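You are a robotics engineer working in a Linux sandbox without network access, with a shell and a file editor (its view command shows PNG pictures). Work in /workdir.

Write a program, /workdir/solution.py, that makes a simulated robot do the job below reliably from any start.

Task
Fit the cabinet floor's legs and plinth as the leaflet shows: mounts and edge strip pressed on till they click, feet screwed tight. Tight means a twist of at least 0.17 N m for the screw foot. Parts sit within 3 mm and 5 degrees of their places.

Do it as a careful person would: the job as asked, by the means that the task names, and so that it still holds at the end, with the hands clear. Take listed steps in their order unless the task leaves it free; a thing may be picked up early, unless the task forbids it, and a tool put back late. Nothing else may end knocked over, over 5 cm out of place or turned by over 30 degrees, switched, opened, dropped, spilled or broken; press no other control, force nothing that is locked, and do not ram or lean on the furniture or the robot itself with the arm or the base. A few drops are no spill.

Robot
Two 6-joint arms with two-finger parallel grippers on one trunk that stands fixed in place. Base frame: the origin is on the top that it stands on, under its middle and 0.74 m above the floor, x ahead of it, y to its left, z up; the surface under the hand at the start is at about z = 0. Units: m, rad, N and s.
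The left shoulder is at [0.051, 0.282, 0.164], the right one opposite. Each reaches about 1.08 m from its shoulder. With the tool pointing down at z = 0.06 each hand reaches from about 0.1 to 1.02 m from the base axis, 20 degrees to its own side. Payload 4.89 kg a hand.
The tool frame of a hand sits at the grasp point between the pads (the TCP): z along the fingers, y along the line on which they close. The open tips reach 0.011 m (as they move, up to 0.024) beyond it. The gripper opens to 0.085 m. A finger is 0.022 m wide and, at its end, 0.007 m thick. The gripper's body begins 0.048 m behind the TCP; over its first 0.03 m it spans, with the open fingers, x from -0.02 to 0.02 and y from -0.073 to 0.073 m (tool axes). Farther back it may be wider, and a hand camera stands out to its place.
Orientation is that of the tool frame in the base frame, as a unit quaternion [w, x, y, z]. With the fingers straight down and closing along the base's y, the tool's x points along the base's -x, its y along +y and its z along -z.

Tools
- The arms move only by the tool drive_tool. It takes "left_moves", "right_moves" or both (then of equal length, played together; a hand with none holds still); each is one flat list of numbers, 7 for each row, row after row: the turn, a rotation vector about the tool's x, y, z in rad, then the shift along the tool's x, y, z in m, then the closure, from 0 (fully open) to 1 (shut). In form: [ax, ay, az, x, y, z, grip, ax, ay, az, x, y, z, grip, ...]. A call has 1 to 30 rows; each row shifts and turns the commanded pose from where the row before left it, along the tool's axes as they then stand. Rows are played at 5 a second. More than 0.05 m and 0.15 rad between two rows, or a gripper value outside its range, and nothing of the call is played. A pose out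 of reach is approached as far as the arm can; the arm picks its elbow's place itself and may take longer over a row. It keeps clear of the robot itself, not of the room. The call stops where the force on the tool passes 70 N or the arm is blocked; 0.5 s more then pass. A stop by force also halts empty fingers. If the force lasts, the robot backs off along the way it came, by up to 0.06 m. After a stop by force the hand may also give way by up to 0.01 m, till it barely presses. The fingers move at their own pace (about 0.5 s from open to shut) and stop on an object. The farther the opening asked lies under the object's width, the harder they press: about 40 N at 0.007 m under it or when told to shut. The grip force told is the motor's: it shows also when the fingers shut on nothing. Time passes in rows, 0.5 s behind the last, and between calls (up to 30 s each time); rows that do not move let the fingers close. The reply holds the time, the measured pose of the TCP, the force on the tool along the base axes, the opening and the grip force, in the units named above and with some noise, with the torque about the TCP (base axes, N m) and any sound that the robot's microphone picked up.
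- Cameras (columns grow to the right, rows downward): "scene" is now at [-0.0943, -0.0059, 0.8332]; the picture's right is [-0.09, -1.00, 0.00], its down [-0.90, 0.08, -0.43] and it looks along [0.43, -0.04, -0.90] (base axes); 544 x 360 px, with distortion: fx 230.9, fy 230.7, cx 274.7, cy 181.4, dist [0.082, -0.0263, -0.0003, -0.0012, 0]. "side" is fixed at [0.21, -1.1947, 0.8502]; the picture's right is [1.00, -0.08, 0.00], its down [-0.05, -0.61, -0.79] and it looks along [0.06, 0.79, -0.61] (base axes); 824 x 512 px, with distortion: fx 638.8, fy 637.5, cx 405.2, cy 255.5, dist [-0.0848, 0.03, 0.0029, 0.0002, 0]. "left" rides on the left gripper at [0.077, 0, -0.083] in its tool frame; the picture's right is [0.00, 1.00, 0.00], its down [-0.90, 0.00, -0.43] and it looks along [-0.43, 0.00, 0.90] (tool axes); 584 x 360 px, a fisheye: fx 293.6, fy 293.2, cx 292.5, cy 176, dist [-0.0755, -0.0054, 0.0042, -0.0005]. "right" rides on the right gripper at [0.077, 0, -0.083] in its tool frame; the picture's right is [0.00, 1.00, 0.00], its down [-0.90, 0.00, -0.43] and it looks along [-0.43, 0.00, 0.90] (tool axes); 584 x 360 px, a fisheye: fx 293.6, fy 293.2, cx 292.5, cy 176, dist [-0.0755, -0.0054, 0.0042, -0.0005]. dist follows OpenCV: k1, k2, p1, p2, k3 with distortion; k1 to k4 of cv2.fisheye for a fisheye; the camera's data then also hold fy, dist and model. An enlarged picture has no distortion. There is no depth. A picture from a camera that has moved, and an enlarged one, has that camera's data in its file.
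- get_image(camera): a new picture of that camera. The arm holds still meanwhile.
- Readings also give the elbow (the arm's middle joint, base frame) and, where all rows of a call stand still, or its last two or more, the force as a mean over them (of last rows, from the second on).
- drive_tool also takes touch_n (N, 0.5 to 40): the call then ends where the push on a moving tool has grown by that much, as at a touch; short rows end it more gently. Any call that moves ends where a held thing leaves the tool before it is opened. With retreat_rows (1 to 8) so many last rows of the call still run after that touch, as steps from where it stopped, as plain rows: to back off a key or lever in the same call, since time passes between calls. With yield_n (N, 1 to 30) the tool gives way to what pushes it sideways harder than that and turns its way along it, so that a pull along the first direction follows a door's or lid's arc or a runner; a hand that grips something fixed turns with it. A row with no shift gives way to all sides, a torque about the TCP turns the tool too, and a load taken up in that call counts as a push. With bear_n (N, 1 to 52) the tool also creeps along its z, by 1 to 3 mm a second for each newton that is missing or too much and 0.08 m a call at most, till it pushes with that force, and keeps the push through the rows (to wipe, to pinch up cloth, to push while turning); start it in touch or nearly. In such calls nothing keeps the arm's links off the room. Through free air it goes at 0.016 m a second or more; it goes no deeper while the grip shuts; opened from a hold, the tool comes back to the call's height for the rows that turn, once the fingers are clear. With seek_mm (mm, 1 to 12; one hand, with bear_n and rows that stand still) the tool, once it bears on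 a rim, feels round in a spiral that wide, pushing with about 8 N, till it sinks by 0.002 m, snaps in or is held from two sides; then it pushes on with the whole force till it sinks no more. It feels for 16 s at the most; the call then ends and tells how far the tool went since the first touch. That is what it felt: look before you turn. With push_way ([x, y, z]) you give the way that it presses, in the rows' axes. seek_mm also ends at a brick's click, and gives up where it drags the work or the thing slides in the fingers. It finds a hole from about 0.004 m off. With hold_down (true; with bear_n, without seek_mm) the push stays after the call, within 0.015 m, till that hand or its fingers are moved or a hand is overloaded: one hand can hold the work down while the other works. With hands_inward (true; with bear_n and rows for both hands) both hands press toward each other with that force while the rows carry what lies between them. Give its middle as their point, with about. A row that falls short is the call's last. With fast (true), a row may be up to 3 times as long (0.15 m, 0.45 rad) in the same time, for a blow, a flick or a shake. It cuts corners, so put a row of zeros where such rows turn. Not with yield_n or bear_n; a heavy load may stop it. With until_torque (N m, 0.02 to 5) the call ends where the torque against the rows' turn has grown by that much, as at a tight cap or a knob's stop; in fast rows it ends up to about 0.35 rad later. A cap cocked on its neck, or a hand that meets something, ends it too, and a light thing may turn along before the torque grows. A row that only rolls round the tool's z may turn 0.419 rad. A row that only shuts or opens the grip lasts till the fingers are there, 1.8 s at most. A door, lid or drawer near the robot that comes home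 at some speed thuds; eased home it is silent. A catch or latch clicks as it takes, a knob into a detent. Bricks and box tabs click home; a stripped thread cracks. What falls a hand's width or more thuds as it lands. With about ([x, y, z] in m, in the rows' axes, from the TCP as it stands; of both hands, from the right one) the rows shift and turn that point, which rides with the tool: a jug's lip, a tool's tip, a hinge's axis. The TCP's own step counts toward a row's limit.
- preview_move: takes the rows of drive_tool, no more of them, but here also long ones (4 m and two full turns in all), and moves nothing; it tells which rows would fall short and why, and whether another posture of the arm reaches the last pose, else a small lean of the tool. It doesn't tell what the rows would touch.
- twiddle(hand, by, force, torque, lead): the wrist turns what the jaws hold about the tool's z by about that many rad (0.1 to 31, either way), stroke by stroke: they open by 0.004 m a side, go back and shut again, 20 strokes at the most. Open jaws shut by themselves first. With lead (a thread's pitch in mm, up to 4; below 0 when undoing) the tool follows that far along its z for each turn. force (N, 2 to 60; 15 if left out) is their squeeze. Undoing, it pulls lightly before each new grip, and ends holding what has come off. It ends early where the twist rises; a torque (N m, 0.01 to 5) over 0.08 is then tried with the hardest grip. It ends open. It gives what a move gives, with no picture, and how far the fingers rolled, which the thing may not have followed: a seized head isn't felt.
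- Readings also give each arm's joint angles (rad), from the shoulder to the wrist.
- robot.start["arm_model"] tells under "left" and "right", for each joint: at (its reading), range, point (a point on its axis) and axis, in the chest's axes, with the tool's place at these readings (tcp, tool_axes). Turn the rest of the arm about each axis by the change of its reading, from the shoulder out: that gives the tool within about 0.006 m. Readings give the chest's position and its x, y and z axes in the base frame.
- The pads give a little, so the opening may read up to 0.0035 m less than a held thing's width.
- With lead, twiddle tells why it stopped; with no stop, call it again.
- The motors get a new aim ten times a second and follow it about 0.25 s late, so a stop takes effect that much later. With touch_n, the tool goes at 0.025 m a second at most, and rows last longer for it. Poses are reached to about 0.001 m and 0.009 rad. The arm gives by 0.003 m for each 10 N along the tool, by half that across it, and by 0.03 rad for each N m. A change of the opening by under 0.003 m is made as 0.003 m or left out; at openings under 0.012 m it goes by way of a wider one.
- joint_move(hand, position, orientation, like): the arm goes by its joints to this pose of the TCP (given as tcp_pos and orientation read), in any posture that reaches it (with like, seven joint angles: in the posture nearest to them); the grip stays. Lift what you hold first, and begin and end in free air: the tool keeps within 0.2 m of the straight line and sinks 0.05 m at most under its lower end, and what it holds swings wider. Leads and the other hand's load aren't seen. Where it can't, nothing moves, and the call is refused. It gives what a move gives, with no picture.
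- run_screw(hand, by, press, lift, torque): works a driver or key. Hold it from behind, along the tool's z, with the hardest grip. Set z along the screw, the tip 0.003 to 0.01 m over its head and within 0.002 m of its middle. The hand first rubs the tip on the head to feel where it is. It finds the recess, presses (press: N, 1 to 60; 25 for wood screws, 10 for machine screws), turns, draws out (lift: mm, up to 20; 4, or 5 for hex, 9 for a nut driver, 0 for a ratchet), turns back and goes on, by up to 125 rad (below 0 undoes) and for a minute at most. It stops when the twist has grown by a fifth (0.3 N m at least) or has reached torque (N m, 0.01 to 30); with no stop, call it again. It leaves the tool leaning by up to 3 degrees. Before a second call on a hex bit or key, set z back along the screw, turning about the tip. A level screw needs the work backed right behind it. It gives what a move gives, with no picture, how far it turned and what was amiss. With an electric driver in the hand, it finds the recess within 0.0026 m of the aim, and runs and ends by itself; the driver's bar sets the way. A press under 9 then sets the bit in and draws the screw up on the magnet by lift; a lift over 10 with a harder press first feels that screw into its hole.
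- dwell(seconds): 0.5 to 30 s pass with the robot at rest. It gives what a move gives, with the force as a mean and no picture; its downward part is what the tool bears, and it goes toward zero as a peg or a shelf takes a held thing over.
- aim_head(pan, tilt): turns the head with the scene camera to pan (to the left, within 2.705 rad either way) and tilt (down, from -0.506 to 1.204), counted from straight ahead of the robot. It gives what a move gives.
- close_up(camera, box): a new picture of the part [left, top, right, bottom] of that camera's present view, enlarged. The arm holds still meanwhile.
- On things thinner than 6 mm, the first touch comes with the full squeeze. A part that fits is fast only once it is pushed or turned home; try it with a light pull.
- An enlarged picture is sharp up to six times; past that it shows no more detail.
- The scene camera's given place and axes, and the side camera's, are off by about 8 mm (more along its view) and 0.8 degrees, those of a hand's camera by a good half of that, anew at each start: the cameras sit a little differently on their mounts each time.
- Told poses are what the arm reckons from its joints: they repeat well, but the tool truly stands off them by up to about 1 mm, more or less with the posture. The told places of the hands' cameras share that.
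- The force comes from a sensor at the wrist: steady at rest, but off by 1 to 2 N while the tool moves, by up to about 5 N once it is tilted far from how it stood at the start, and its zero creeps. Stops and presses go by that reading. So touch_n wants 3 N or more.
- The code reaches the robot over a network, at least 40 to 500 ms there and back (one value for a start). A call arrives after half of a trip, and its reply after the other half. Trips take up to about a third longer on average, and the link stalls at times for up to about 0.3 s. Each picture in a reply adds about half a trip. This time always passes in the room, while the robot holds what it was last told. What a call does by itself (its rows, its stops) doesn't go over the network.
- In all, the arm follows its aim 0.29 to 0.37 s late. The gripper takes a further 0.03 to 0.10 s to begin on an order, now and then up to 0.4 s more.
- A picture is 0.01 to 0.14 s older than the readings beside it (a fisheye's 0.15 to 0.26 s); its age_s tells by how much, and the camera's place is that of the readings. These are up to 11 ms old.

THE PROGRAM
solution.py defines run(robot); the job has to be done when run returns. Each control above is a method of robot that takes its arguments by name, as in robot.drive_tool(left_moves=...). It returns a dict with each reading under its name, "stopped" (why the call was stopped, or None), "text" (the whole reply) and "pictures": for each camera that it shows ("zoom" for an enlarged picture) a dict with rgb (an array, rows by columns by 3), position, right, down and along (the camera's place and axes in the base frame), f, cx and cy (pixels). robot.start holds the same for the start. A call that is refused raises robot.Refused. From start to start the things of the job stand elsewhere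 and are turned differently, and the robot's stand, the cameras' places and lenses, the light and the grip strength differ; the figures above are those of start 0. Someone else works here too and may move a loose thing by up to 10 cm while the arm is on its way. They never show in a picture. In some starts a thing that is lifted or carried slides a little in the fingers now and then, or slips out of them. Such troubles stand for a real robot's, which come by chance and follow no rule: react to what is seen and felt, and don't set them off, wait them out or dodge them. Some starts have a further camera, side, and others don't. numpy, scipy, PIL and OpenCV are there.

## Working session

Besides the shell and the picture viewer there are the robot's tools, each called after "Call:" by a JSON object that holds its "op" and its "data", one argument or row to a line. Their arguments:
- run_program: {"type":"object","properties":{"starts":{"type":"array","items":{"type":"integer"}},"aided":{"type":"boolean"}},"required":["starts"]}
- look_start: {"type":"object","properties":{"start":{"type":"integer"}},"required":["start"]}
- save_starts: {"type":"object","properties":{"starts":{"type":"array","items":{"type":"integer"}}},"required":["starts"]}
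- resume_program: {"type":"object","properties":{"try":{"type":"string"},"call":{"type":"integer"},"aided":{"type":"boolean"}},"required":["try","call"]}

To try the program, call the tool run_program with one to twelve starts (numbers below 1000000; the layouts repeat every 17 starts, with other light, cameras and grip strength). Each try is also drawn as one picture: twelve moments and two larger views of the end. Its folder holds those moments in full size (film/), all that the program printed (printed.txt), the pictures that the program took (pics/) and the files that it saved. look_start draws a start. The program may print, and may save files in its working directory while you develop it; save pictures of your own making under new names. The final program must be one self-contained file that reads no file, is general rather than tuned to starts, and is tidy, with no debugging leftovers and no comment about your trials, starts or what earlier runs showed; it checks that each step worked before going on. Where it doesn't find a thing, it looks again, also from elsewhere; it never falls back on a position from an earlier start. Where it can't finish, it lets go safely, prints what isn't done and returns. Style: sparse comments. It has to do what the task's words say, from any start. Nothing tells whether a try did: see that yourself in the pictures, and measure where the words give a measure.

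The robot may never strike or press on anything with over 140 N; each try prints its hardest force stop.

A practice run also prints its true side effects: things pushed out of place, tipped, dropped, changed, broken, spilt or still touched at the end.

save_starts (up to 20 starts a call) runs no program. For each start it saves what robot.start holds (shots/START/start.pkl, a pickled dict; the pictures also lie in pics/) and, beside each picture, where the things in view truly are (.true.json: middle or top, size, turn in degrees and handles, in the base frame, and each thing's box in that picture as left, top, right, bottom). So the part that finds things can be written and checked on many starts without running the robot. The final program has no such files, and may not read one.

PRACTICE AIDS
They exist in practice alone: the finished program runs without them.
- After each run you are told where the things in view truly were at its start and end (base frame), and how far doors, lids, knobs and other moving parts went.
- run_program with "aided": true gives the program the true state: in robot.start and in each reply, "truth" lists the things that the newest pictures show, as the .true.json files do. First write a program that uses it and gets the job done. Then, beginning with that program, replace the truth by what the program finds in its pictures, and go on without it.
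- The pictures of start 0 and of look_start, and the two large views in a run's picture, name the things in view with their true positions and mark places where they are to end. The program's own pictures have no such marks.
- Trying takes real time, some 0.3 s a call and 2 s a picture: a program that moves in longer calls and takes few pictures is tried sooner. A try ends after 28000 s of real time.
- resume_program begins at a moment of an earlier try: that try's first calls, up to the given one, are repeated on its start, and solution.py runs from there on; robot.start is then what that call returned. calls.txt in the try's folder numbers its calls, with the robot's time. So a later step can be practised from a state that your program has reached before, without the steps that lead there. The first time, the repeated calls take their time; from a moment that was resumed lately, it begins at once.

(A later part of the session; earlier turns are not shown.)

```bash
cd /workdir && cat src/h_robot.py src/k_carry.py
```

```text
# ---------------------------------------------------------------- moving the hands

class Setback(Exception):
    """A step went wrong; the job can go on after a fresh look."""


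class NoWay(Setback):
    pass


GIVE = np.array([0.00015, 0.00015, 0.0003])
POST = [capsule((0, 0, 0), (-0.1, 0, 0.85), 0.048), capsule((0, 0, 0), (0, 0, 0.06), 0.058)]
ROOM = POST + [box(3, 3, (-1, 0)), box((-1, -0.38), 3, (0, 2))]


class Hand(Arm):
    def __init__(self, side, robot, state):
        super().__init__(side, state)
        self.side, self.robot, self.state = side, robot, state
        self.eye, self.opening = Eye(), FULL_GAP
        self.load = self.hold = self.origin = self.other = self.aim = self.exit = None
        self.tare, self.failures = np.zeros((2, 3)), []
        self.offset = state["pictures"][side]["position"] - (self.T @ CAMERA)[:3, 3]

    def reading(self, name):
        return np.array(self.state[f"{self.side}_{name}"], float)

    @property
    def T(self):
        return pose(Rotation.from_quat(np.roll(self.reading("orientation"), -1)).as_matrix(), self.reading("tcp_pos"))

    @property
    def q(self):
        return np.delete(self.reading("joint angles"), 2)

    @property
    def gap(self):
        return float(self.reading("finger_gap"))

    def balls(self):
        if self.load:
            return np.vstack([hand_balls(self.gap), self.load.kind.balls(self.hold)])
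        return hand_balls(self.opening)

    def occupied(self, q):
        """The solids of the arm and of what it holds."""
        return self.body(q) + ([s.at(self.tool(q) @ self.hold) for s in self.load.kind.solids] if self.load else [])

    def base(self):
        return [capsule(self.shoulder * (1, 1, 0.1), self.shoulder + 0.012 * Z, 0.076)]

    def listen(self, reply):
        """Counts the sounds of push fits: a part snaps or clicks as it takes and pops as it comes loose."""
        words = re.findall(r"[a-z]+", str(reply.get("heard") or ""))
        self.state["snaps"] += words.count("snap") + words.count("click")
        self.state["pops"] += words.count("pop")
        return reply

    def rows(self, steps, **options):
        """Plays turns and shifts in the tool's axes; returns why they were cut short, if they were."""
        grip = float(np.clip(1 - self.opening / FULL_GAP, 0, 1))
        for first in range(0, len(steps), 30):
            moves = [float(v) for step in steps[first:first + 30] for v in (*step, grip)]
            reply = self.listen(self.robot.drive_tool(**{self.side + "_moves": moves}, **options))
            self.state.update(reply)
            if self.load:
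                self.load.T = self.T @ self.hold
            if reply["stopped"]:
                return reply["stopped"]
        return None

    def play(self, poses, rest=0, **options):
        steps = [inv(a) @ b for a, b in zip([self.T] + poses, poses)]
        return self.rows([(*rotvec(s[:3, :3]), *s[:3, 3]) for s in steps] + [np.zeros(6)] * rest, **options)

    def follow(self, poses, rest=2):
        stopped = self.play(poses, rest)
        if stopped:
            raise Setback(f"the {self.side} arm was held up ({stopped})")

    def move(self, T, step=0.03, rest=2):
        self.follow(line(self.T, T, step, 0.12), rest)

    def feel(self, T, force=5, step=0.004):
        """Goes straight toward a pose and tells whether something was touched on the way."""
        return bool(self.play(line(self.T, T, step, 0.05), touch_n=force))

    def roll(self, angle, step=0.41, rest=0, **options):
        n = math.ceil(abs(angle) / step)
        return self.rows([(0, 0, angle / max(n, 1), 0, 0, 0)] * n + [np.zeros(6)] * rest, **options)

    def grip(self, opening, rows=1):
        self.opening = min(opening, FULL_GAP)
        self.rows([np.zeros(6)] * rows)

    def leave(self):
        """Backs out of a tight place."""
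        way_out, self.exit = self.exit, None
        self.follow(line(self.T, way_out, 0.02, 0.12))

    def dropped(self):
        return self.gap < self.opening + 0.002

    def push(self):
        """The force on the tool, in its own axes."""
        return self.T[:3, :3].T @ (self.reading("force") - self.tare[0])

    def press(self, force, way, rows=5, **options):
        return self.rows([np.zeros(6)] * rows, bear_n=force, push_way=(self.T[:3, :3].T @ way).tolist(), **options)

    def zero(self):
        self.tare = np.array([self.reading("force"), self.reading("torque")])

    def twist(self):
        """The torque against a roll of the tool."""
        return (self.tare[1] - self.reading("torque")) @ self.T[:3, 2]

    def relax(self):
        """Takes back the arm's spring, so that the hand stays where it is but no longer pushes."""
        for _ in range(3):
            if np.linalg.norm(self.push()) < 3:
                break
            self.rows([(0, 0, 0, *self.push() * GIVE / 2)] * 2 + [np.zeros(6)] * 2)

    def shape(self, own):
        """Capsules that cover the arm in a picture, its own camera's or the other's."""
        T, links = self.links(self.q)
        balls = [b for b in hand_balls(self.gap) if b[0] < 0.04 or not own] if own or self.load else ROUGH_HAND
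        return ([capsule(a[0], b[0], 0.85 * r) for a, b, r in links[:6 if own else None]]
                + [capsule(self.shoulder * (1, 1, 0.05), self.shoulder, 0.07)]
                + [Solid(self.T @ shift(*b[:3]), (0, 0, 0), grow=b[3]) for b in balls])

    def picture(self):
        """A view taken at rest, placed where the arm's own readings put the camera."""
        for _ in range(3):
            picture = self.listen(self.robot.get_image(camera=self.side))["pictures"][self.side]
            picture = dict(picture, position=picture["position"] - self.offset)
            view = View(picture, self.eye, POST + self.shape(True) + self.other.shape(False))
            dist, angle = apart(view.told, self.T @ CAMERA)
            if dist < 0.0012 and angle < 0.006:
                break
            self.rows([np.zeros(6)] * 2)
        return view


def look_turns():
    ways = [-Z] + [math.sin(lean) * heading(k * math.pi / 4) - math.cos(lean) * Z for lean in (0.42, 0.8) for k in range(8)]
    return np.array([frame(way, np.cross(way, X + 0.1 * Y)) @ rot(Z * k * math.pi / 4) for way in ways for k in range(8)])


LOOK_TURNS = look_turns()


class Rig:
    """Both arms among the things on the bench."""

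    def __init__(self, robot):
        self.state = dict(robot.start, snaps=0, pops=0)
        self.hands = [Hand(side, robot, self.state) for side in ("left", "right")]
        self.hands[0].other, self.hands[1].other = self.hands[::-1]
        self.things, self.fixtures, self.views = [], [], []

    def solids(self, hand, but=()):
        things = [t for t in self.things if t not in but and t is not hand.load]
        return ROOM + self.fixtures + hand.other.base() + [s for t in things for s in t.solids()]

    def blockers(self, but=()):
        return [s for t in self.things if t not in but for s in t.solids()]

    def drive(self, hand, q):
        if np.abs(q - hand.q).max() < 0.01:
            return True
        path = hand.route(hand.q, q, self.solids(hand) + hand.other.occupied(hand.other.q), hand.balls())
        if path:
            hand.follow(hand.trace(path))
        return bool(path)

    def park(self, hand, taken=()):
        """Folds an arm up, clear of the solids that are given."""
        parks = np.array([(turn, lift, bend, lift + bend, math.pi / 2, np.clip(hand.q[5], -1.6, 1.6))
                          for lift, bend in ((-0.7, 1.75), (-0.3, 1.5)) for turn in np.arange(-1.8, 1.7, 0.3)])
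        solids = self.solids(hand)
        room = hand.clearance(parks, solids + list(taken) + hand.other.occupied(hand.other.q), hand.balls())
        parks = parks[(room > 0.025) & (parks[:, 0] >= hand.low[0])]
        effort = np.abs(parks[:, 0] - hand.q[0]) + 0.7 * np.abs(parks[:, 0] + 0.5) + parks[:, 1]
        sweeps = hand.q + (parks[:, None] - hand.q) * np.linspace(0.2, 1, 9)[:, None]
        sweeps[..., 1:] = parks[:, None, 1:]
        blocked = hand.clearance(sweeps.reshape(-1, 6), solids, hand.balls()).reshape(-1, 9).min(1) < 0
        return any(self.drive(hand, parks[k]) for k in np.argsort(effort + 10 * blocked)[:4])

    def make_room(self, hand, postures, may_stay=True):
        """Gets the other arm clear of these postures."""
        other, taken = hand.other, [s for q in postures for s in hand.occupied(q)]
        if other.load:
            return hand.clearance(postures, other.occupied(other.q), hand.balls()).min() > 0.02
        return may_stay and other.clearance(other.q, taken, other.balls())[0] > 0.025 or self.park(other, taken)

    def travel(self, hand, q, later=()):
        needed = [q, *later]
        for second_try in False, True:
            if second_try and not self.park(hand):
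                break
            between = [hand.q + (q - hand.q) * t for t in (0.3, 0.5, 0.7)]
            if self.make_room(hand, needed + between) or self.make_room(hand, needed):
                if self.drive(hand, q) or self.make_room(hand, needed, False) and self.drive(hand, q):
                    return
        raise NoWay(f"the {hand.side} arm found no free way")

    def vantages(self, hand, point, distance, solids, turns=LOOK_TURNS, lowest=0.55):
        """Free postures whose camera faces a point, with the camera's direction from the point."""
        T = np.tile(np.eye(4), (len(turns), 1, 1))
        back = -turns @ CAMERA[:3, 2]
        T[:, :3, :3], T[:, :3, 3] = turns, point + distance * back - turns @ CAMERA[:3, 3]
        q = hand.solve(T)
        free = (hand.clearance(q, solids, hand.balls()) > 0.018) & (back[:, 2] > lowest)
        return q[free], back[free]

    def look(self, point, distance, hands=None, unlike=(), but=(), turns=LOOK_TURNS):
        """A picture of a point from the handiest free place, if possible not from where other views were taken."""
        options = []
        for hand in hands or self.hands:
            solids = self.solids(hand) + (hand.other.occupied(hand.other.q) if hand.other.load else [])
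            for far in distance, distance + 0.08:
                for q, back in zip(*self.vantages(hand, point, far, solids, turns)):
                    near = min([angle_between(back, v.T[:3, 3] - point) for v in unlike], default=1)
                    effort = np.abs((q - hand.q) * (1, 1, 0.8, 0.6, 0.6, 0.5)).sum()
                    options.append((effort + 8 * (far - distance) + 8 * max(0.6 - near, 0) + 3 * (1 - back[2]), hand, q))
        tries = 0
        for _, hand, q in sorted(options, key=lambda o: o[0]):
            around = point + ring(0.02, 0.015, 4)
            camera = (hand.tool(q) @ CAMERA)[:3, 3]
            screens = self.solids(hand, but) + hand.body(q, False)[:6] + hand.other.body(hand.other.q)[:99 if hand.other.load else 0]
            if hidden(around, camera, screens).sum() > 1:
                continue
            try:
                self.travel(hand, q)
                return self.note(hand.picture())
            except NoWay:
                tries += 1
                if tries > 2:
                    break
        return None

    def go(self, hand, T, later=()):
        postures = hand.solve([T, *later])
        if np.isnan(postures).any():
            raise NoWay(f"a pose is out of the {hand.side} arm's reach")
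        self.travel(hand, postures[0], postures[1:])

    def note(self, view):
        self.views.append(view)
        return view


# ---------------------------------------------------------------- picking up and setting down

SQUEEZE = 0.008
SMALL_HOLD = np.array([0.01, 0.025, 0.025, 0.0015, 0.0015, 0.0005])
LONG_HOLD = np.array([0.01, 0.03, 0.04, 0.001, 0.002, 0.0005])
LENGTHWISE = np.array([1e-4, 1e-4, 1e-4, 0.005, 1e-4, 1e-4])
WIDER = np.array([1, 3, 3, 2, 2, 1])


class Carrier(Planner):
    def __init__(self, robot):
        super().__init__(robot)
        self.lost = []

    def lose(self, thing, where):
        self.things.remove(thing)
        self.lost.append((thing.kind, where * (1, 1, 0)))
        self.views = []

    def inspect(self, thing, view):
        """Checks a resting thing against a new picture and corrects its pose."""
        known = [t for t in self.things if t is not thing]
        seen = alone = refine(thing, [view], self.top, known)
        if thing.views:
            seen = refine(thing, [view] + thing.views[:4], self.top, known)
        if seen is alone or seen.score < SURE - 0.07 or seen.backing < max(0.5, alone.backing - 0.12):
            seen = alone
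        if seen is not alone or seen.score > SURE:
            thing.T, thing.views = seen.T, seen.views
        elif not self.review(thing, [view]):
            raise Setback(f"a {thing.kind.name} is not where it was")

    def review(self, thing, views):
        """Works out afresh how a thing lies, from close above and from the side; tells whether it is still there."""
        kind, known = thing.kind, [t for t in self.things if t is not thing]
        back, across = -LOOK_TURNS @ CAMERA[:3, 2], heading(yaw_of(thing.T) + math.pi / 2)
        if kind in LONG:
            looks = [(0.16, back[:, 2] > 0.9), (0.28, back @ across > 0.45), (0.28, back @ across < -0.45)]
        else:
            looks = [(0.17 + kind.radius, back[:, 2] > 0)] * 2
        for distance, chosen in looks[len(views):]:
            views += filter(None, [self.look(thing.centre(), distance, None, views, [thing], LOOK_TURNS[chosen])])
        seen = max(identify(kind, views, self.top, known, thing.T, True), refine(thing, views, self.top, known),
                   key=lambda t: t.score)
        thing.doubted = False
        if seen.score < SURE - 0.1:
            self.lose(thing, thing.centre())
        else:
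            thing.T, thing.views = seen.T, seen.views
        return thing in self.things

    def fits(self, hand, T, but):
        return hand.clearance(hand.solve(T), self.solids(hand, but), hand_balls(hand.gap))[0] > -0.0005

    def take(self, move):
        """Picks a thing up; False if it lies otherwise than the move was planned for."""
        hand, thing = move.hand, move.thing
        planned = thing.T @ move.grasp
        stand_off = planned @ shift(z=-STAND_OFF), [planned, moved(planned, Z * LIFT)]
        hand.opening, hand.aim = move.opening, planned
        self.go(hand, *stand_off)
        self.inspect(thing, hand.picture())
        T = thing.T @ move.grasp
        dist, angle = apart(planned, T)
        if dist > 0.012 or angle > 0.2 or not self.fits(hand, T, [thing]):
            hand.aim = None
            return False
        self.go(hand, *stand_off)
        self.views, thing.views = [], []
        self.close_on(hand, thing, T, move.width)
        hand.load, hand.origin, hand.aim, hand.exit = thing, thing.T, move.target @ move.grasp, moved(T, Z * LIFT)
        hand.leave()
        return True

    def close_on(self, hand, thing, T, width):
        """Moves in from a stand-off and grips."""
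        hand.exit, opening = hand.T, hand.opening
        hand.move(T @ shift(z=-0.05))
        if hand.feel(T, 6) and apart(hand.T, T)[0] > 0.002:
            raise Setback(f"the fingers met something on the way to a {thing.kind.name}")
        hand.zero()
        hand.grip(width - SQUEEZE)
        if abs(hand.gap - width) > 0.0027:
            hand.grip(opening)
            raise Setback(f"a {thing.kind.name} was not gripped well")
        hand.hold = inv(hand.T) @ thing.T

    def reach(self, thing, family, poses):
        """Brings a hand above the handiest of some tool poses at a thing; returns the hand and that pose."""
        costs = [self.holds(hand, thing, family, poses, family.cost, LIFT, 0).max(0) for hand in self.hands]
        if not np.isfinite(costs).any():
            raise NoWay(f"there is no room to push on the {thing.kind.name}")
        n, k = np.unravel_index(np.argmin(costs), np.shape(costs))
        hand, T = self.hands[n], poses[0] @ family.T[k]
        hand.opening = family.width
        self.go(hand, moved(T, LIFT * Z), [P @ family.T[k] for P in poses])
        hand.exit = hand.T
        hand.move(moved(T, 0.025 * Z))
        hand.zero()
        return hand, T

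    def watch(self, hand):
        """The hands that see a held thing, once the other one has gone to see it from the side."""
        other, thing = hand.other, hand.load
        postures = hand.solve([hand.T, hand.exit, hand.T @ shift(z=-STAND_OFF), moved(hand.T, Z * -0.04)])
        solids = self.solids(other) + [s for q in postures if not np.isnan(q[0]) for s in hand.occupied(q)]
        screens = self.solids(other, [thing]) + hand.shape(False)
        pts = apply(thing.T, np.vstack(thing.kind.corners))
        pts, options = pts[::1 + len(pts) // 20], []
        for extra in 0, 0.08, 0.16:
            q, back = self.vantages(other, thing.centre(), 0.21 + 0.7 * thing.kind.radius + extra, solids, lowest=0.3)
            cameras = other.links(q)[0] @ CAMERA
            unseen = hidden(np.tile(pts, (len(q), 1)), np.repeat(cameras[:, :3, 3], len(pts), 0), screens)
            ahead = (pts - cameras[:, None, :3, 3]) @ cameras[:, :3, :3]
            unseen = (unseen.reshape(-1, len(pts)) | (ahead[..., 1] > 0.15 * ahead[..., 2])).mean(1)
            effort = np.abs((q - other.q) * (1, 1, 0.8, 0.6, 0.6, 0.5)).sum(1)
            options += zip(6 * unseen - 3 * np.abs(back @ hand.T[:3, 1]) + 0.1 * effort + 8 * extra, q)
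        return [hand] + [other] * any(self.drive(other, q) for _, q in sorted(options, key=lambda o: o[0])[:3])

    def check_hold(self, hand, views):
        """Measures how the thing sits between the fingers; a big turn or slide is believed only if it shows clearly."""
        thing, T = hand.load, hand.T
        if hand.dropped():
            raise Setback(f"a {thing.kind.name} slipped out")
        spread, turn = (LONG_HOLD, 0.05) if thing.kind.radius > 0.1 else (SMALL_HOLD, 0.2)
        axes, down = frame(T[:3, 1], thing.T[:3, 2] + 0.01 * T[:3, 2]), T[:3, :3].T @ -Z * (1, 0, 1)
        slips = [(angle, drop, 0.1 + 0.15 * bool(angle) + 14 * abs(drop))
                 for angle in (0, turn, -turn) for drop in (0, 0.006, -0.006, 0.012)]
        blockers, best = self.blockers([thing]), (0.25, thing.T)
        for angle, drop, doubt in [(0, 0, 0)] + slips:
            trial = Thing(thing.kind, T @ pose(rot(Y * angle), drop * down) @ hand.hold)
            score = support(fit([trial], views, blockers, spread * (WIDER if doubt else 1), 0.005, axes))
            best = max(best, (score - doubt, trial.T), key=lambda b: b[0])
            if doubt and best[0] > 0.6:
                break
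        thing.T = best[1]
        if thing.kind in LONG and len(views) > 1 and best[0] > 0.55:
            fit([thing], views, blockers, LENGTHWISE, 0.012, thing.T[:3, :3])
        if thing.kind is STRIP and abs(thing.T[2, 2]) > 0.9:
            thing.T = open_side(thing.T, views[:1])
        hand.hold = inv(T) @ thing.T
        return best[0]

    def hand_over(self, move):
        giver, taker, thing = move.hand, move.sequel.hand, move.thing
        self.go(giver, move.target @ move.grasp)
        giver.exit = giver.T
        for _ in range(2):
            self.check_hold(giver, [hand.picture() for hand in self.watch(giver)])
        taker.opening = move.sequel.opening
        self.go(taker, thing.T @ move.sequel.grasp @ shift(z=-STAND_OFF))
        self.check_hold(giver, [giver.picture(), taker.picture()])
        self.close_on(taker, thing, thing.T @ move.sequel.grasp, move.sequel.width)
        taker.load, taker.origin, taker.exit = thing, self.homes.get(thing.kind, giver.origin), None
        self.let_go(giver)

    def let_go(self, hand):
        hand.grip(hand.opening + SQUEEZE + 0.01, 2)
        hand.load, hand.aim, hand.exit = None, None, hand.T @ shift(z=-STAND_OFF)
        hand.leave()

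    def set_down(self, hand, target):
        thing, T = hand.load, target @ inv(hand.hold)
        self.go(hand, moved(T, Z * LIFT), [T])
        self.check_hold(hand, [hand.picture()])
        T = target @ inv(hand.hold)
        if not self.fits(hand, T, []):
            T = moved(hand.T, Z * -LIFT)
        hand.exit = hand.T
        hand.move(moved(T, Z * 0.03))
        hand.zero()
        hand.feel(moved(T, Z * -0.006), 4, 0.003)
        hand.relax()
        self.let_go(hand)
        thing.T = moved(target, (thing.centre() - apply(target, thing.kind.middle)) * (1, 1, 0))
        self.inspect(thing, self.note(hand.picture()))

    def recover(self):
        """Brings the hands back into free air, empty."""
        for hand in self.hands:
            if hand.aim is not None:
                hand.failures, hand.aim = hand.failures + [hand.aim], None
                for thing in self.things:
                    thing.doubted |= gaps(thing.solids(), hand.T[None, :3, 3] * (1, 1, 0), most=1)[0] < 0.13
            if hand.load and hand.dropped():
                self.lose(hand.load, hand.T[:3, 3])
                hand.load = None
            if not hand.load and hand.gap > hand.opening + 0.0015:
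                hand.grip(hand.gap + 0.008, 2)
            if hand.exit is not None:
                hand.relax()
                hand.leave()
        for hand in self.hands:
            if hand.load:
                self.set_down(hand, self.refuge(hand))

    def refuge(self, hand):
        """A pose on the bench in which the hand can leave what it holds; failing that, the one it came from."""
        kind = hand.load.kind
        poses = self.free_poses(hand.load, kind.rests[:5]) + [hand.origin]
        T = np.array(poses) @ inv(hand.hold)
        cost = awkwardness(T) + self.tightness(hand, T, LIFT, self.solids(hand), hand.gap + 0.008)
        cost[-1] = -1 if kind is BOARD else min(cost[-1], 99)
        return poses[cost.argmin()]
```

```bash
cd /workdir && cat src/l_job.py
```

```text
# ---------------------------------------------------------------- the job

TIGHT, HEAD = 0.23, 0.0516
PLINTH, STRIP_SEAT = np.array([0, -0.0902, 0.0083]), 0.066
SLIDING = np.array([0.003, 0.003, 0.05, 0.005, 0.005, 0.0008])
TIPPING = np.array([0.03, 0.003, 0.005, 0.003, 0.002, 0.0007])


class Slot:
    """A part's place in the panel's frame; entry is how far above it the part first meets its mate."""

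    def __init__(self, kind, place, entry, spins):
        self.kind, self.entry, self.part, self.done = kind, entry, None, False
        self.turned, self.pops = 0.0, None
        self.places = [shift(*place) @ spin(2 * math.pi * k / spins) for k in range(spins)]
        self.place = self.places[0]


class Job(Carrier):
    def __init__(self, robot):
        super().__init__(robot)
        self.board, self.strip = Slot(BOARD, PLINTH, 0.0265, 2), Slot(STRIP, PLINTH + STRIP_SEAT * Z, 0.0125, 2)
        self.feet = [Slot(FOOT, (x, y, 0.034), 0.016, 24) for x, y in SEATS]
        self.steps = [[Slot(MOUNT, (x, y, 0), 0.011, 2) for x, y in SEATS],
                      [Slot(CLIP, (x, y, 0.0045), 0.0455, 1) for x, y in SEATS[:2]],
                      self.feet, [self.board], [self.strip]]
        self.slots = [slot for step in self.steps for slot in step]
        self.upright = False

    @property
    def up(self):
        return self.panel.T[:3, 2]

    def assembly(self):
        return [self.panel] + [slot.part for slot in self.slots if slot.part]

    def loose(self, *kinds):
        return [t for t in self.things if t.kind in kinds and t not in self.assembly()]

    def arrange(self):
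        for slot in self.slots:
            if slot.part:
                slot.part.T = self.panel.T @ slot.place

    def follow_panel(self, views):
        body, before = [t for t in self.assembly() if t.kind in (PANEL, MOUNT, FOOT)], self.panel.T
        for reach in 0.005, 0.015:
            score = support(fit(body, views, self.blockers(body), SLIDING, reach))
            if score < 0.6:
                self.panel.T = before
            self.arrange()
            if score >= 0.6:
                return True
        return False

    def find_panel(self):
        """Looks for the panel from farther off; tells whether it was found."""
        self.views = []
        for _ in range(2):
            self.look(self.panel.T[:3, 3] + 0.04 * Z, 0.38, unlike=self.views, but=self.assembly())
        if self.follow_panel(self.views):
            return True
        for seen in find(PANEL, self.views, self.top, [t for t in self.things if t not in self.assembly()], 1)[:1]:
            self.panel.T = min(seen.T, seen.T @ spin(math.pi), key=lambda T: apart(T, self.panel.T)[1])
            self.arrange()
        return self.follow_panel(self.views)

    def track(self, views):
        """Follows the panel, which slides a little whenever it is worked on; tells whether the views were enough."""
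        if self.follow_panel(views):
            return True
        if not self.find_panel():
            raise Setback("the panel was not found")
        return False

    def low_side(self, afresh):
        """The side to which the panel tips, in its own frame, or None if it lies level."""
        if afresh:
            self.views, body = [], self.assembly()
            for _ in range(3):
                self.look(self.panel.centre(), 0.3, unlike=self.views, but=body)
            for reach in 0.01, 0.004:
                fit(body, self.views, self.blockers(body), LOOSE, reach)
            self.track(self.views)
        side = min((X, -X, Y, -Y), key=lambda way: self.panel.T[2, :3] @ way)
        return side if self.panel.T[2, :3] @ side < -0.012 else None

    def free_slide(self, side):
        """The longest shift of the panel away from one of its sides that leaves room for the other things."""
        rim = np.vstack([t.kind.balls(t.T) for t in self.assembly()])[:, :3]
        solids = self.blockers(self.assembly()) + self.fixtures + POST + [s for h in self.hands for s in h.base()]
        small = [s for t in self.loose(MOUNT, CLIP, FOOT) for s in t.solids()]
        ways = [far * spin(yaw_of(self.panel.T) + turn)[:3, :3] @ -side
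                for far in (0.08, 0.06, 0.045) for turn in (0, 0.15, -0.15, 0.3, -0.3)]
        return next((way for way in ways if gaps(small, rim + way).min() > 0.03
                     and min(gaps(solids, rim + t * way).min() for t in (0.5, 1)) > 0.002), None)

    def level_panel(self):
        """A panel that tips over the mat's edge is pushed onto the mat, for the plinth needs it level."""
        for afresh in False, True:
            side = self.low_side(afresh)
            way = None if side is None else self.free_slide(side)
            if way is None:
                return
        edge, gap = side * (0.169, 0.119, 0) - 0.01 * Z, 0.008 * unit(way)
        tips = Grasps(PANEL, 0.06, [(edge, 90 * abs(side[0]), lean, 0, 0) for lean in (0, 12, -12, 24, -24)])
        hand, T = self.reach(self.panel, tips, [self.panel.T, moved(self.panel.T, way / 2)])
        if hand.feel(T, 5):
            raise Setback("the fingers met something beside the panel")
        hand.feel(moved(T, gap + way), 30)
        slid = hand.T[:3, 3] - T[:3, 3] - gap
        self.panel.T, hand.exit = moved(self.panel.T, slid), moved(hand.exit, slid)
        self.arrange()
        hand.move(moved(T, slid), 0.004)
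        hand.leave()
        self.low_side(True)

    def track_plinth(self, hands):
        """Measures how the board stands in its clips, which can tip on the mounts; the strip's place follows it."""
        slots, trials, views = [slot for slot in (self.board, self.strip) if slot.part], [], []
        for _ in range(2):
            views += filter(None, [self.look(slots[-1].part.centre(), 0.28, hands, views, self.assembly())])
        self.track(views)
        blockers, foot = self.blockers([slot.part for slot in slots]), self.panel.T @ shift(*PLINTH)
        for lean in -0.03, 0.02, 0.07, 0.12, 0.17:
            T = foot @ pose(rot(X * lean))
            body = [Thing(BOARD, T), Thing(STRIP, T @ shift(z=STRIP_SEAT))][:len(slots)]
            trials.append((support(fit(body, views, blockers, TIPPING, 0.004, self.panel.T[:3, :3])), body[0].T))
        score, T = max(trials, key=lambda trial: trial[0])
        if score < 0.5:
            raise Setback("the plinth is not in its clips")
        self.board.place = inv(self.panel.T) @ T
        self.strip.places = [self.board.place @ shift(z=STRIP_SEAT) @ spin(turn) for turn in (0, math.pi)]
        self.strip.place = self.strip.places[0]
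        self.arrange()
        return score

    # ------------------------------------------------------------ joining

    def line_up(self, hand, slot, target):
        """Brings the held part to just above its place, correcting by eye."""
        slot.place = min(slot.places, key=lambda place: apart(self.panel.T @ place, target)[1])
        goal = lambda height: self.panel.T @ shift(z=height) @ slot.place @ inv(hand.hold)
        self.go(hand, goal(slot.entry + 0.06), [goal(0)])
        if not self.track([hand.picture()]):
            self.go(hand, goal(slot.entry + 0.06), [goal(0)])
        hand.exit = hand.T
        hand.feel(goal(slot.entry + 0.025), 6, 0.005)
        watchers = self.watch(hand)
        for _ in range(4):
            views = [h.picture() for h in watchers]
            self.follow_panel(views)
            self.check_hold(hand, views)
            T = goal(slot.entry + 0.007)
            if np.isnan(hand.solve(goal(0))[0, 0]) or not self.fits(hand, T, []):
                raise Setback(f"the {slot.kind.name} has shifted too far in the fingers")
            dist, angle = apart(hand.T, T)
            hand.move(T, 0.01)
            if dist < 0.0015 and angle < 0.03:
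                break
        hand.zero()

    def height(self, hand, slot):
        """How far the held part is above its place."""
        return (inv(self.panel.T @ slot.place) @ hand.T @ hand.hold)[2, 3]

    def lower(self, hand, slot, height, force=5):
        hand.feel(moved(hand.T, self.up * (height - self.height(hand, slot))), force, 0.003)
        return self.height(hand, slot)

    def sink(self, hand, slot, height, **options):
        """Presses lightly until the held part is down at a height or sinks no more."""
        before = self.height(hand, slot)
        for _ in range(6):
            hand.press(10, -self.up, **options)
            now = self.height(hand, slot)
            if now < height or now > before - 0.002:
                return now
            before = now
        return before

    def click_in(self, hand, slot):
        self.lower(hand, slot, slot.entry - 0.004)
        snaps = self.state["snaps"]
        if self.sink(hand, slot, 0.005) > slot.entry - 0.004:
            hand.press(20, -self.up, seek_mm=4)
        for force in 32, 42, 52:
            if self.state["snaps"] == snaps and -0.004 < self.height(hand, slot) < slot.entry - 0.003:
                hand.press(force, -self.up, 8)
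        hand.relax()
        return self.state["snaps"] > snaps

    def cap(self, hand, slot):
        """Once the strip has been pressed hard it is never lifted again, for the board might come with it."""
        self.lower(hand, slot, slot.entry - 0.004)
        if self.sink(hand, slot, 0.0038, yield_n=2) > 0.0038:
            hand.press(12, -self.up, seek_mm=4)
            if self.sink(hand, slot, 0.0038, yield_n=2) > 0.0038:
                return False
        self.bear_on_strip(hand, [32])
        hand.hold = inv(hand.T) @ moved(hand.T @ hand.hold, -self.up * self.height(hand, slot))
        return True

    def slide_on(self, hand, slot):
        if self.lower(hand, slot, -0.001) > 0.002 and self.sink(hand, slot, 0.002) > slot.entry - 0.004:
            hand.press(12, -self.up, seek_mm=3)
        if 0.002 < self.height(hand, slot) < slot.entry - 0.004:
            self.sink(hand, slot, 0.002)
        hand.relax()
        return self.height(hand, slot) < 0.003

    def drop_in(self, hand, slot):
        """A foot is let go just above its thread, which would jerk the mount loose if the foot were held."""
        return self.lower(hand, slot, 0.0138, 4) < 0.0148

    def seat(self, hand, slot, target):
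        engage = {MOUNT: self.click_in, CLIP: self.slide_on, FOOT: self.drop_in, BOARD: self.slide_on, STRIP: self.cap}
        for _ in range(3):
            self.line_up(hand, slot, target)
            if engage[slot.kind](hand, slot):
                break
            hand.relax()
            hand.leave()
            if slot.kind is STRIP:
                self.track_plinth([hand.other])
        else:
            raise Setback(f"a {slot.kind.name} did not go in")
        slot.part, slot.done, hand.load = hand.load, slot.kind is not FOOT, None
        if slot.kind is FOOT:
            slot.place, slot.turned = shift(z=0.012) @ slot.place, 0.0
        if slot.kind is STRIP and self.unsnapped() <= 0:
            self.straighten(hand)
        else:
            hand.relax()
        self.withdraw(hand)

    def withdraw(self, hand):
        self.arrange()
        self.let_go(hand)
        self.track([hand.picture()])

    # ------------------------------------------------------------ the plinth

    def bear_on_strip(self, hand, forces):
        """Pushes the strip toward the bases of the mounts; a push straight down would lever them out."""
        snaps, aim = self.state["snaps"], (0, SEATS[0][1] - 0.017, 0)
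        way = unit(apply(self.panel.T, aim) - apply(self.panel.T @ self.strip.place, (0, 0, 0.015)))
        for force in forces:
            if self.state["snaps"] == snaps:
                hand.press(force, way, 8, yield_n=2)
        if self.state["snaps"] > snaps:
            self.strip.pops = self.state["pops"]
        hand.press(2, -self.up, 8, yield_n=2)

    def press_strip(self):
        """Presses the strip home with the fingertips."""
        self.track_plinth(self.hands)
        tips = Grasps(STRIP, 0, [((x, 0, 0.019), a, 0, 0, 12 * abs(x)) for x in (0, 0.03, -0.03) for a in (0, 90)])
        hand, T = self.reach(self.strip.part, tips, [self.strip.part.T])
        if hand.feel(moved(T, -0.01 * Z), 4, 0.003):
            self.bear_on_strip(hand, [12, 32, 42])
        hand.leave()

    def straighten(self, hand):
        """Draws the gripped plinth outward until the clips' rings bear on the mounts, and eases its weight onto
        them there; let go in any other way, it tips the clips."""
        hand.exit = hand.T @ shift(z=-STAND_OFF)
        end = spin(math.pi * ((self.panel.T[:3, 0] @ (hand.T @ hand.hold)[:3, 0]) < 0))
        grasp = shift(z=STRIP_SEAT) @ end @ inv(hand.hold)
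        goal = lambda out, lean: self.panel.T @ shift(*PLINTH + (0, -out, 0.0025)) @ pose(rot(X * -lean)) @ grasp
        hand.move(goal(0, 0), 0.001, 3)
        hand.zero()
        hand.move(goal(0.003, 0.05), 0.001)
        hand.move(goal(0.003, 0.025), 0.001, 3)
        down = hand.T[:3, :3].T @ -self.up
        for _ in range(15):
            if hand.push() @ down < -2.6:
                break
            hand.rows([(0, 0, 0, *0.0004 * down)] + [np.zeros(6)] * 3)

    def true_up(self):
        """Checks that the plinth stands upright, and grips it again if it does not."""
        self.track_plinth(self.hands)
        off, lean = apart(self.board.place @ shift(z=0.039), shift(*PLINTH + 0.039 * Z))
        self.upright, strip = off < 0.003 and lean < 0.04, self.strip.part
        if not self.upright:
            move = self.moves(strip, [strip.T], LIFT, True)[0]
            if not move:
                raise NoWay("there is no room to grip the plinth")
            hand, T = move.hand, strip.T @ move.grasp @ shift(z=0.004)
            hand.opening = move.opening
            self.go(hand, T @ shift(z=-STAND_OFF), [T])
            self.close_on(hand, strip, T, move.width)
            self.straighten(hand)
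            self.withdraw(hand)

    # ------------------------------------------------------------ the feet

    def free_arc(self, hand, foot, T, depth):
        """Postures along the longest tightening stroke about a tool pose that is free down to a depth."""
        rolls = np.linspace(hand.high[5], hand.low[5], 60)[::hand.sign]
        levels = [np.fmax(*hand.solve([moved(T, Z * -down) @ spin(a) for a in (0, 1)])) for down in (0, depth)]
        postures = np.repeat(np.array(levels)[:, None], 60, 1)
        postures[..., 5] = rolls
        free = (hand.clearance(postures, self.solids(hand, [foot]), hand_balls(0.064)).reshape(2, -1) > 0.004).all(0)
        edges = np.flatnonzero(np.diff(np.r_[0, free, 0])).reshape(-1, 2)
        first, last = max(edges, key=lambda e: e[1] - e[0], default=(0, 0))
        return postures[0, first:last]

    def hover(self, foot, depth, turning):
        """Brings a hand straight above a foot in its mount; returns it, its free stroke and its grip on the head."""
        grasp = self.grasps[FOOT][0].T[0]
        arcs = [(self.free_arc(hand, foot, foot.T @ grasp, depth), hand) for hand in self.hands]
        arc, hand = max(arcs, key=lambda a: len(a[0]) - 2 * np.abs(a[0][:1] - a[1].q)[:, :3].sum())
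        if len(arc) < (8 if turning else 1):
            raise NoWay("there is no room to grip a foot")
        postures = arc[1:-1:6] if turning else arc[len(arc) // 2:][:1]
        grasp = inv(foot.T) @ hand.tool(postures[0])
        hand.opening = 0.066
        self.go(hand, foot.T @ grasp @ shift(z=-0.055), [hand.tool(q) for q in postures])
        if not self.track([hand.picture()]):
            raise Setback("the panel was not where it had been")
        return hand, arc, foot.T @ grasp

    def screw(self, slot):
        """A foot that has not been turned yet counts as loose until it is felt in its mount."""
        foot, fresh = slot.part, slot.turned == 0
        hand, arc, T = self.hover(foot, 0.015, True)
        slot.part = None if fresh else foot
        self.close_on(hand, foot, T, HEAD)
        slot.part = foot
        while not self.stroke(hand, slot, hand.sign * (hand.q[5] - arc[-1, 5])):
            if slot.turned > 24:
                slot.part = None if fresh and T[2, 3] - hand.T[2, 3] < 0.003 else foot
                raise Setback("a foot turns without getting tight")
            spring = hand.push() * GIVE * Z
            hand.grip(0.064)
            hand.rows([(0, 0, 0, *spring)])
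            hand.roll(hand.sign * (hand.q[5] - arc[0, 5]), rest=1)
            hand.grip(HEAD - SQUEEZE)
        slot.place, slot.done = shift(z=0.034 - slot.place[2, 3]) @ slot.place, True
        self.withdraw(hand)

    def stroke(self, hand, slot, angle):
        """Turns the gripped foot by up to an angle, slowly near the end of its thread; tells whether it is tight.
        The push is kept until the fingers open, so that the mount cannot rise."""
        angle = min(angle, max(24.1 - slot.turned, 0.5))
        fast = float(np.clip(17.0 - slot.turned, 0, max(angle, 0)))
        for part, step, force in (fast, 0.25, 8), (angle - fast, 0.08, 10):
            if part > 0.05:
                before = hand.q[5]
                stopped = hand.roll(part, step, bear_n=force, until_torque=0.16)
                slot.turned += hand.sign * (before - hand.q[5])
                if stopped and self.tighten(hand):
                    return True
        return False

    def tighten(self, hand):
        twists = []
        for _ in range(7):
            hand.roll(0.04, 0.02, 2, bear_n=10)
            twists.append(hand.twist())
            if len(twists) > 2 and np.mean(twists[-3:]) > TIGHT:
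                return True
        return False

    def unsnapped(self):
        fitted = sum(slot.done for slot in self.slots if slot.kind in (MOUNT, STRIP))
        return fitted - self.state["snaps"] + self.state["pops"]

    def relatch(self, slot):
        """A mount that has popped takes again once the fingers, reaching past its foot, lift it and push it home."""
        hand, _, T = self.hover(slot.part, 0.04, False)
        hand.exit = hand.T
        hand.move(T @ shift(z=-0.01))
        hand.feel(T @ shift(z=0.04), 4)
        hand.zero()
        hand.grip(HEAD - SQUEEZE)
        hand.move(moved(hand.T, 0.0035 * self.up), 0.001, 3)
        for force in 8, 18, 25, 32:
            if self.unsnapped() > 0 or force < 10:
                hand.press(force, -self.up, 6, yield_n=1)
        hand.press(2, -self.up, 6, yield_n=1)
        slot.pops = self.state["pops"]
        hand.grip(0.07, 2)
        hand.move(T)
        self.withdraw(hand)

    def secure(self, near):
        """Goes over the push fits, the nearest first, until as many have snapped home as there should be."""
        for slot in sorted(self.feet + [self.strip], key=lambda slot: apart(slot.place, near.place)[0]):
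            if slot.done and self.unsnapped() > 0 and slot.pops != self.state["pops"]:
                self.press_strip() if slot is self.strip else self.relatch(slot)

    # ------------------------------------------------------------ the order of work

    def carry(self, move, slot):
        if not self.take(move):
            return False
        if move.sequel:
            self.hand_over(move)
            move = move.sequel
        if move.final:
            self.seat(move.hand, slot, move.target)
        else:
            self.set_down(move.hand, move.target)
        return True

    def next_move(self, slot):
        """The move that brings a part nearer to a slot, or else one that gets another part out of the way."""
        things, rise = self.loose(slot.kind), slot.entry + 0.06
        targets = [self.panel.T @ place for place in slot.places]
        others = self.loose(MOUNT, CLIP, FOOT, STRIP)
        space = np.vstack([slot.kind.balls(moved(targets[0], Z * up))[:, :3] for up in (0, 0.02, 0.04)])
        for thing in others:
            if gaps(thing.solids(), space).min() < 0.005 or self.panel.solids()[0].distance(thing.centre() * (1, 1, 0.3)) < 0:
                return self.plan([thing], targets, rise) if thing in things else self.detour(thing, [], rise)
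        move = self.plan(things, targets, rise)
        places = np.array([t.centre() for t in things] + [targets[0][:3, 3]])
        for thing in sorted(others, key=lambda t: gaps(t.solids(), places, most=0.3).min())[:0 if move else 6]:
            self.things.remove(thing)
            helps = thing not in things and self.plan(things, targets, rise)
            self.things.append(thing)
            move = helps and self.detour(thing, [], rise)
            if move:
                break
        return move

    def free_strip(self):
        """Moves the strip early if the board, once it is fitted, would make it hard to pick up."""
        board = Thing(BOARD, self.panel.T @ self.board.place @ pose(rot(X * 0.12), (0, -0.004, 0)))
        targets, rise = [board.T @ shift(z=STRIP_SEAT) @ spin(turn) for turn in (0, math.pi)], self.strip.entry + 0.06
        for _ in range(3):
            strip = self.locate(STRIP)[0]
            self.things.append(board)
            costs = [move.cost for move in self.moves(strip, targets, rise, True) if move]
            self.things.remove(board)
            move = min(costs, default=9) > 2.6 and self.detour(strip, targets, rise, [board])
            if not move or self.carry(move, self.strip):
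                break

    def locate(self, kind):
        """The loose things of a kind, once whatever has gone missing or may have been disturbed has been looked at."""
        if not self.loose(kind) and not self.lost:
            self.lost.append((kind, self.panel.centre()))
        for _ in range(12):
            doubted = [t for t in self.loose(MOUNT, CLIP, FOOT, *LONG) if t.doubted]
            if self.lost:
                self.search(*self.lost.pop())
            elif doubted:
                self.review(doubted[0], [])
        if not self.loose(kind):
            raise Setback(f"a {kind.name} was not found")
        return self.loose(kind)

    def advance(self, slot):
        """Makes one move toward filling a slot."""
        if not slot.part:
            things = self.locate(slot.kind)
            move = self.next_move(slot)
            if not move:
                for thing in things:
                    thing.doubted = True
                raise NoWay(f"no way was found to move a {slot.kind.name}")
            self.carry(move, slot)
        if slot.part and not slot.done:
            self.screw(slot)

    def persist(self, action, finished=None, tries=3):
        """Repeats an action, recovering from setbacks, until it has led to its end or else has run through once."""
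        for _ in range(tries):
            if finished and finished():
                break
            try:
                self.recover()
                action()
                if not finished:
                    break
            except Setback as setback:
                print(f"Setback: {setback}")

    def fill(self, slot):
        self.persist(lambda: self.advance(slot), lambda: slot.done, 10)
        return slot.done

    def check(self, slot):
        """Makes good what the last step may have disturbed."""
        for _ in range(3 if self.strip.done else 1):
            self.persist(lambda: self.secure(slot), lambda: self.unsnapped() <= 0)
            if self.strip.done:
                self.upright = False
                self.persist(self.true_up, lambda: self.upright, 7)
            elif self.board.done:
                self.persist(lambda: self.track_plinth(self.hands))
            if self.unsnapped() <= 0:
                break

    def work(self):
        self.survey()
        for step in self.steps:
            if not self.board.done:
                self.persist(self.level_panel)
            if self.board in step:
                self.persist(self.free_strip)
            away = lambda slot: min(np.linalg.norm((self.panel.T @ slot.place)[:3, 3] - h.shoulder) for h in self.hands)
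            for slot in sorted(step, key=away, reverse=True):
                if not self.fill(slot):
                    return
                self.check(slot)

    def finish(self):
        for hand in self.hands:
            self.persist(lambda: self.park(hand))

    def faults(self):
        faults = [f"a {slot.kind.name} is not fitted" for slot in self.slots if not slot.done]
        faults += ["a mount or the strip has not clicked home"] * (self.unsnapped() > 0)
        return faults + ["the plinth does not stand true"] * (self.strip.done and not self.upright)


def run(robot):
    job = Job(robot)
    for part in job.work, job.finish:
        try:
            part()
        except (Setback, robot.Refused) as setback:
            print(f"Stopped: {setback}")
    print("Not done: " + "; ".join(job.faults()) if job.faults() else "All parts are fitted.")
```

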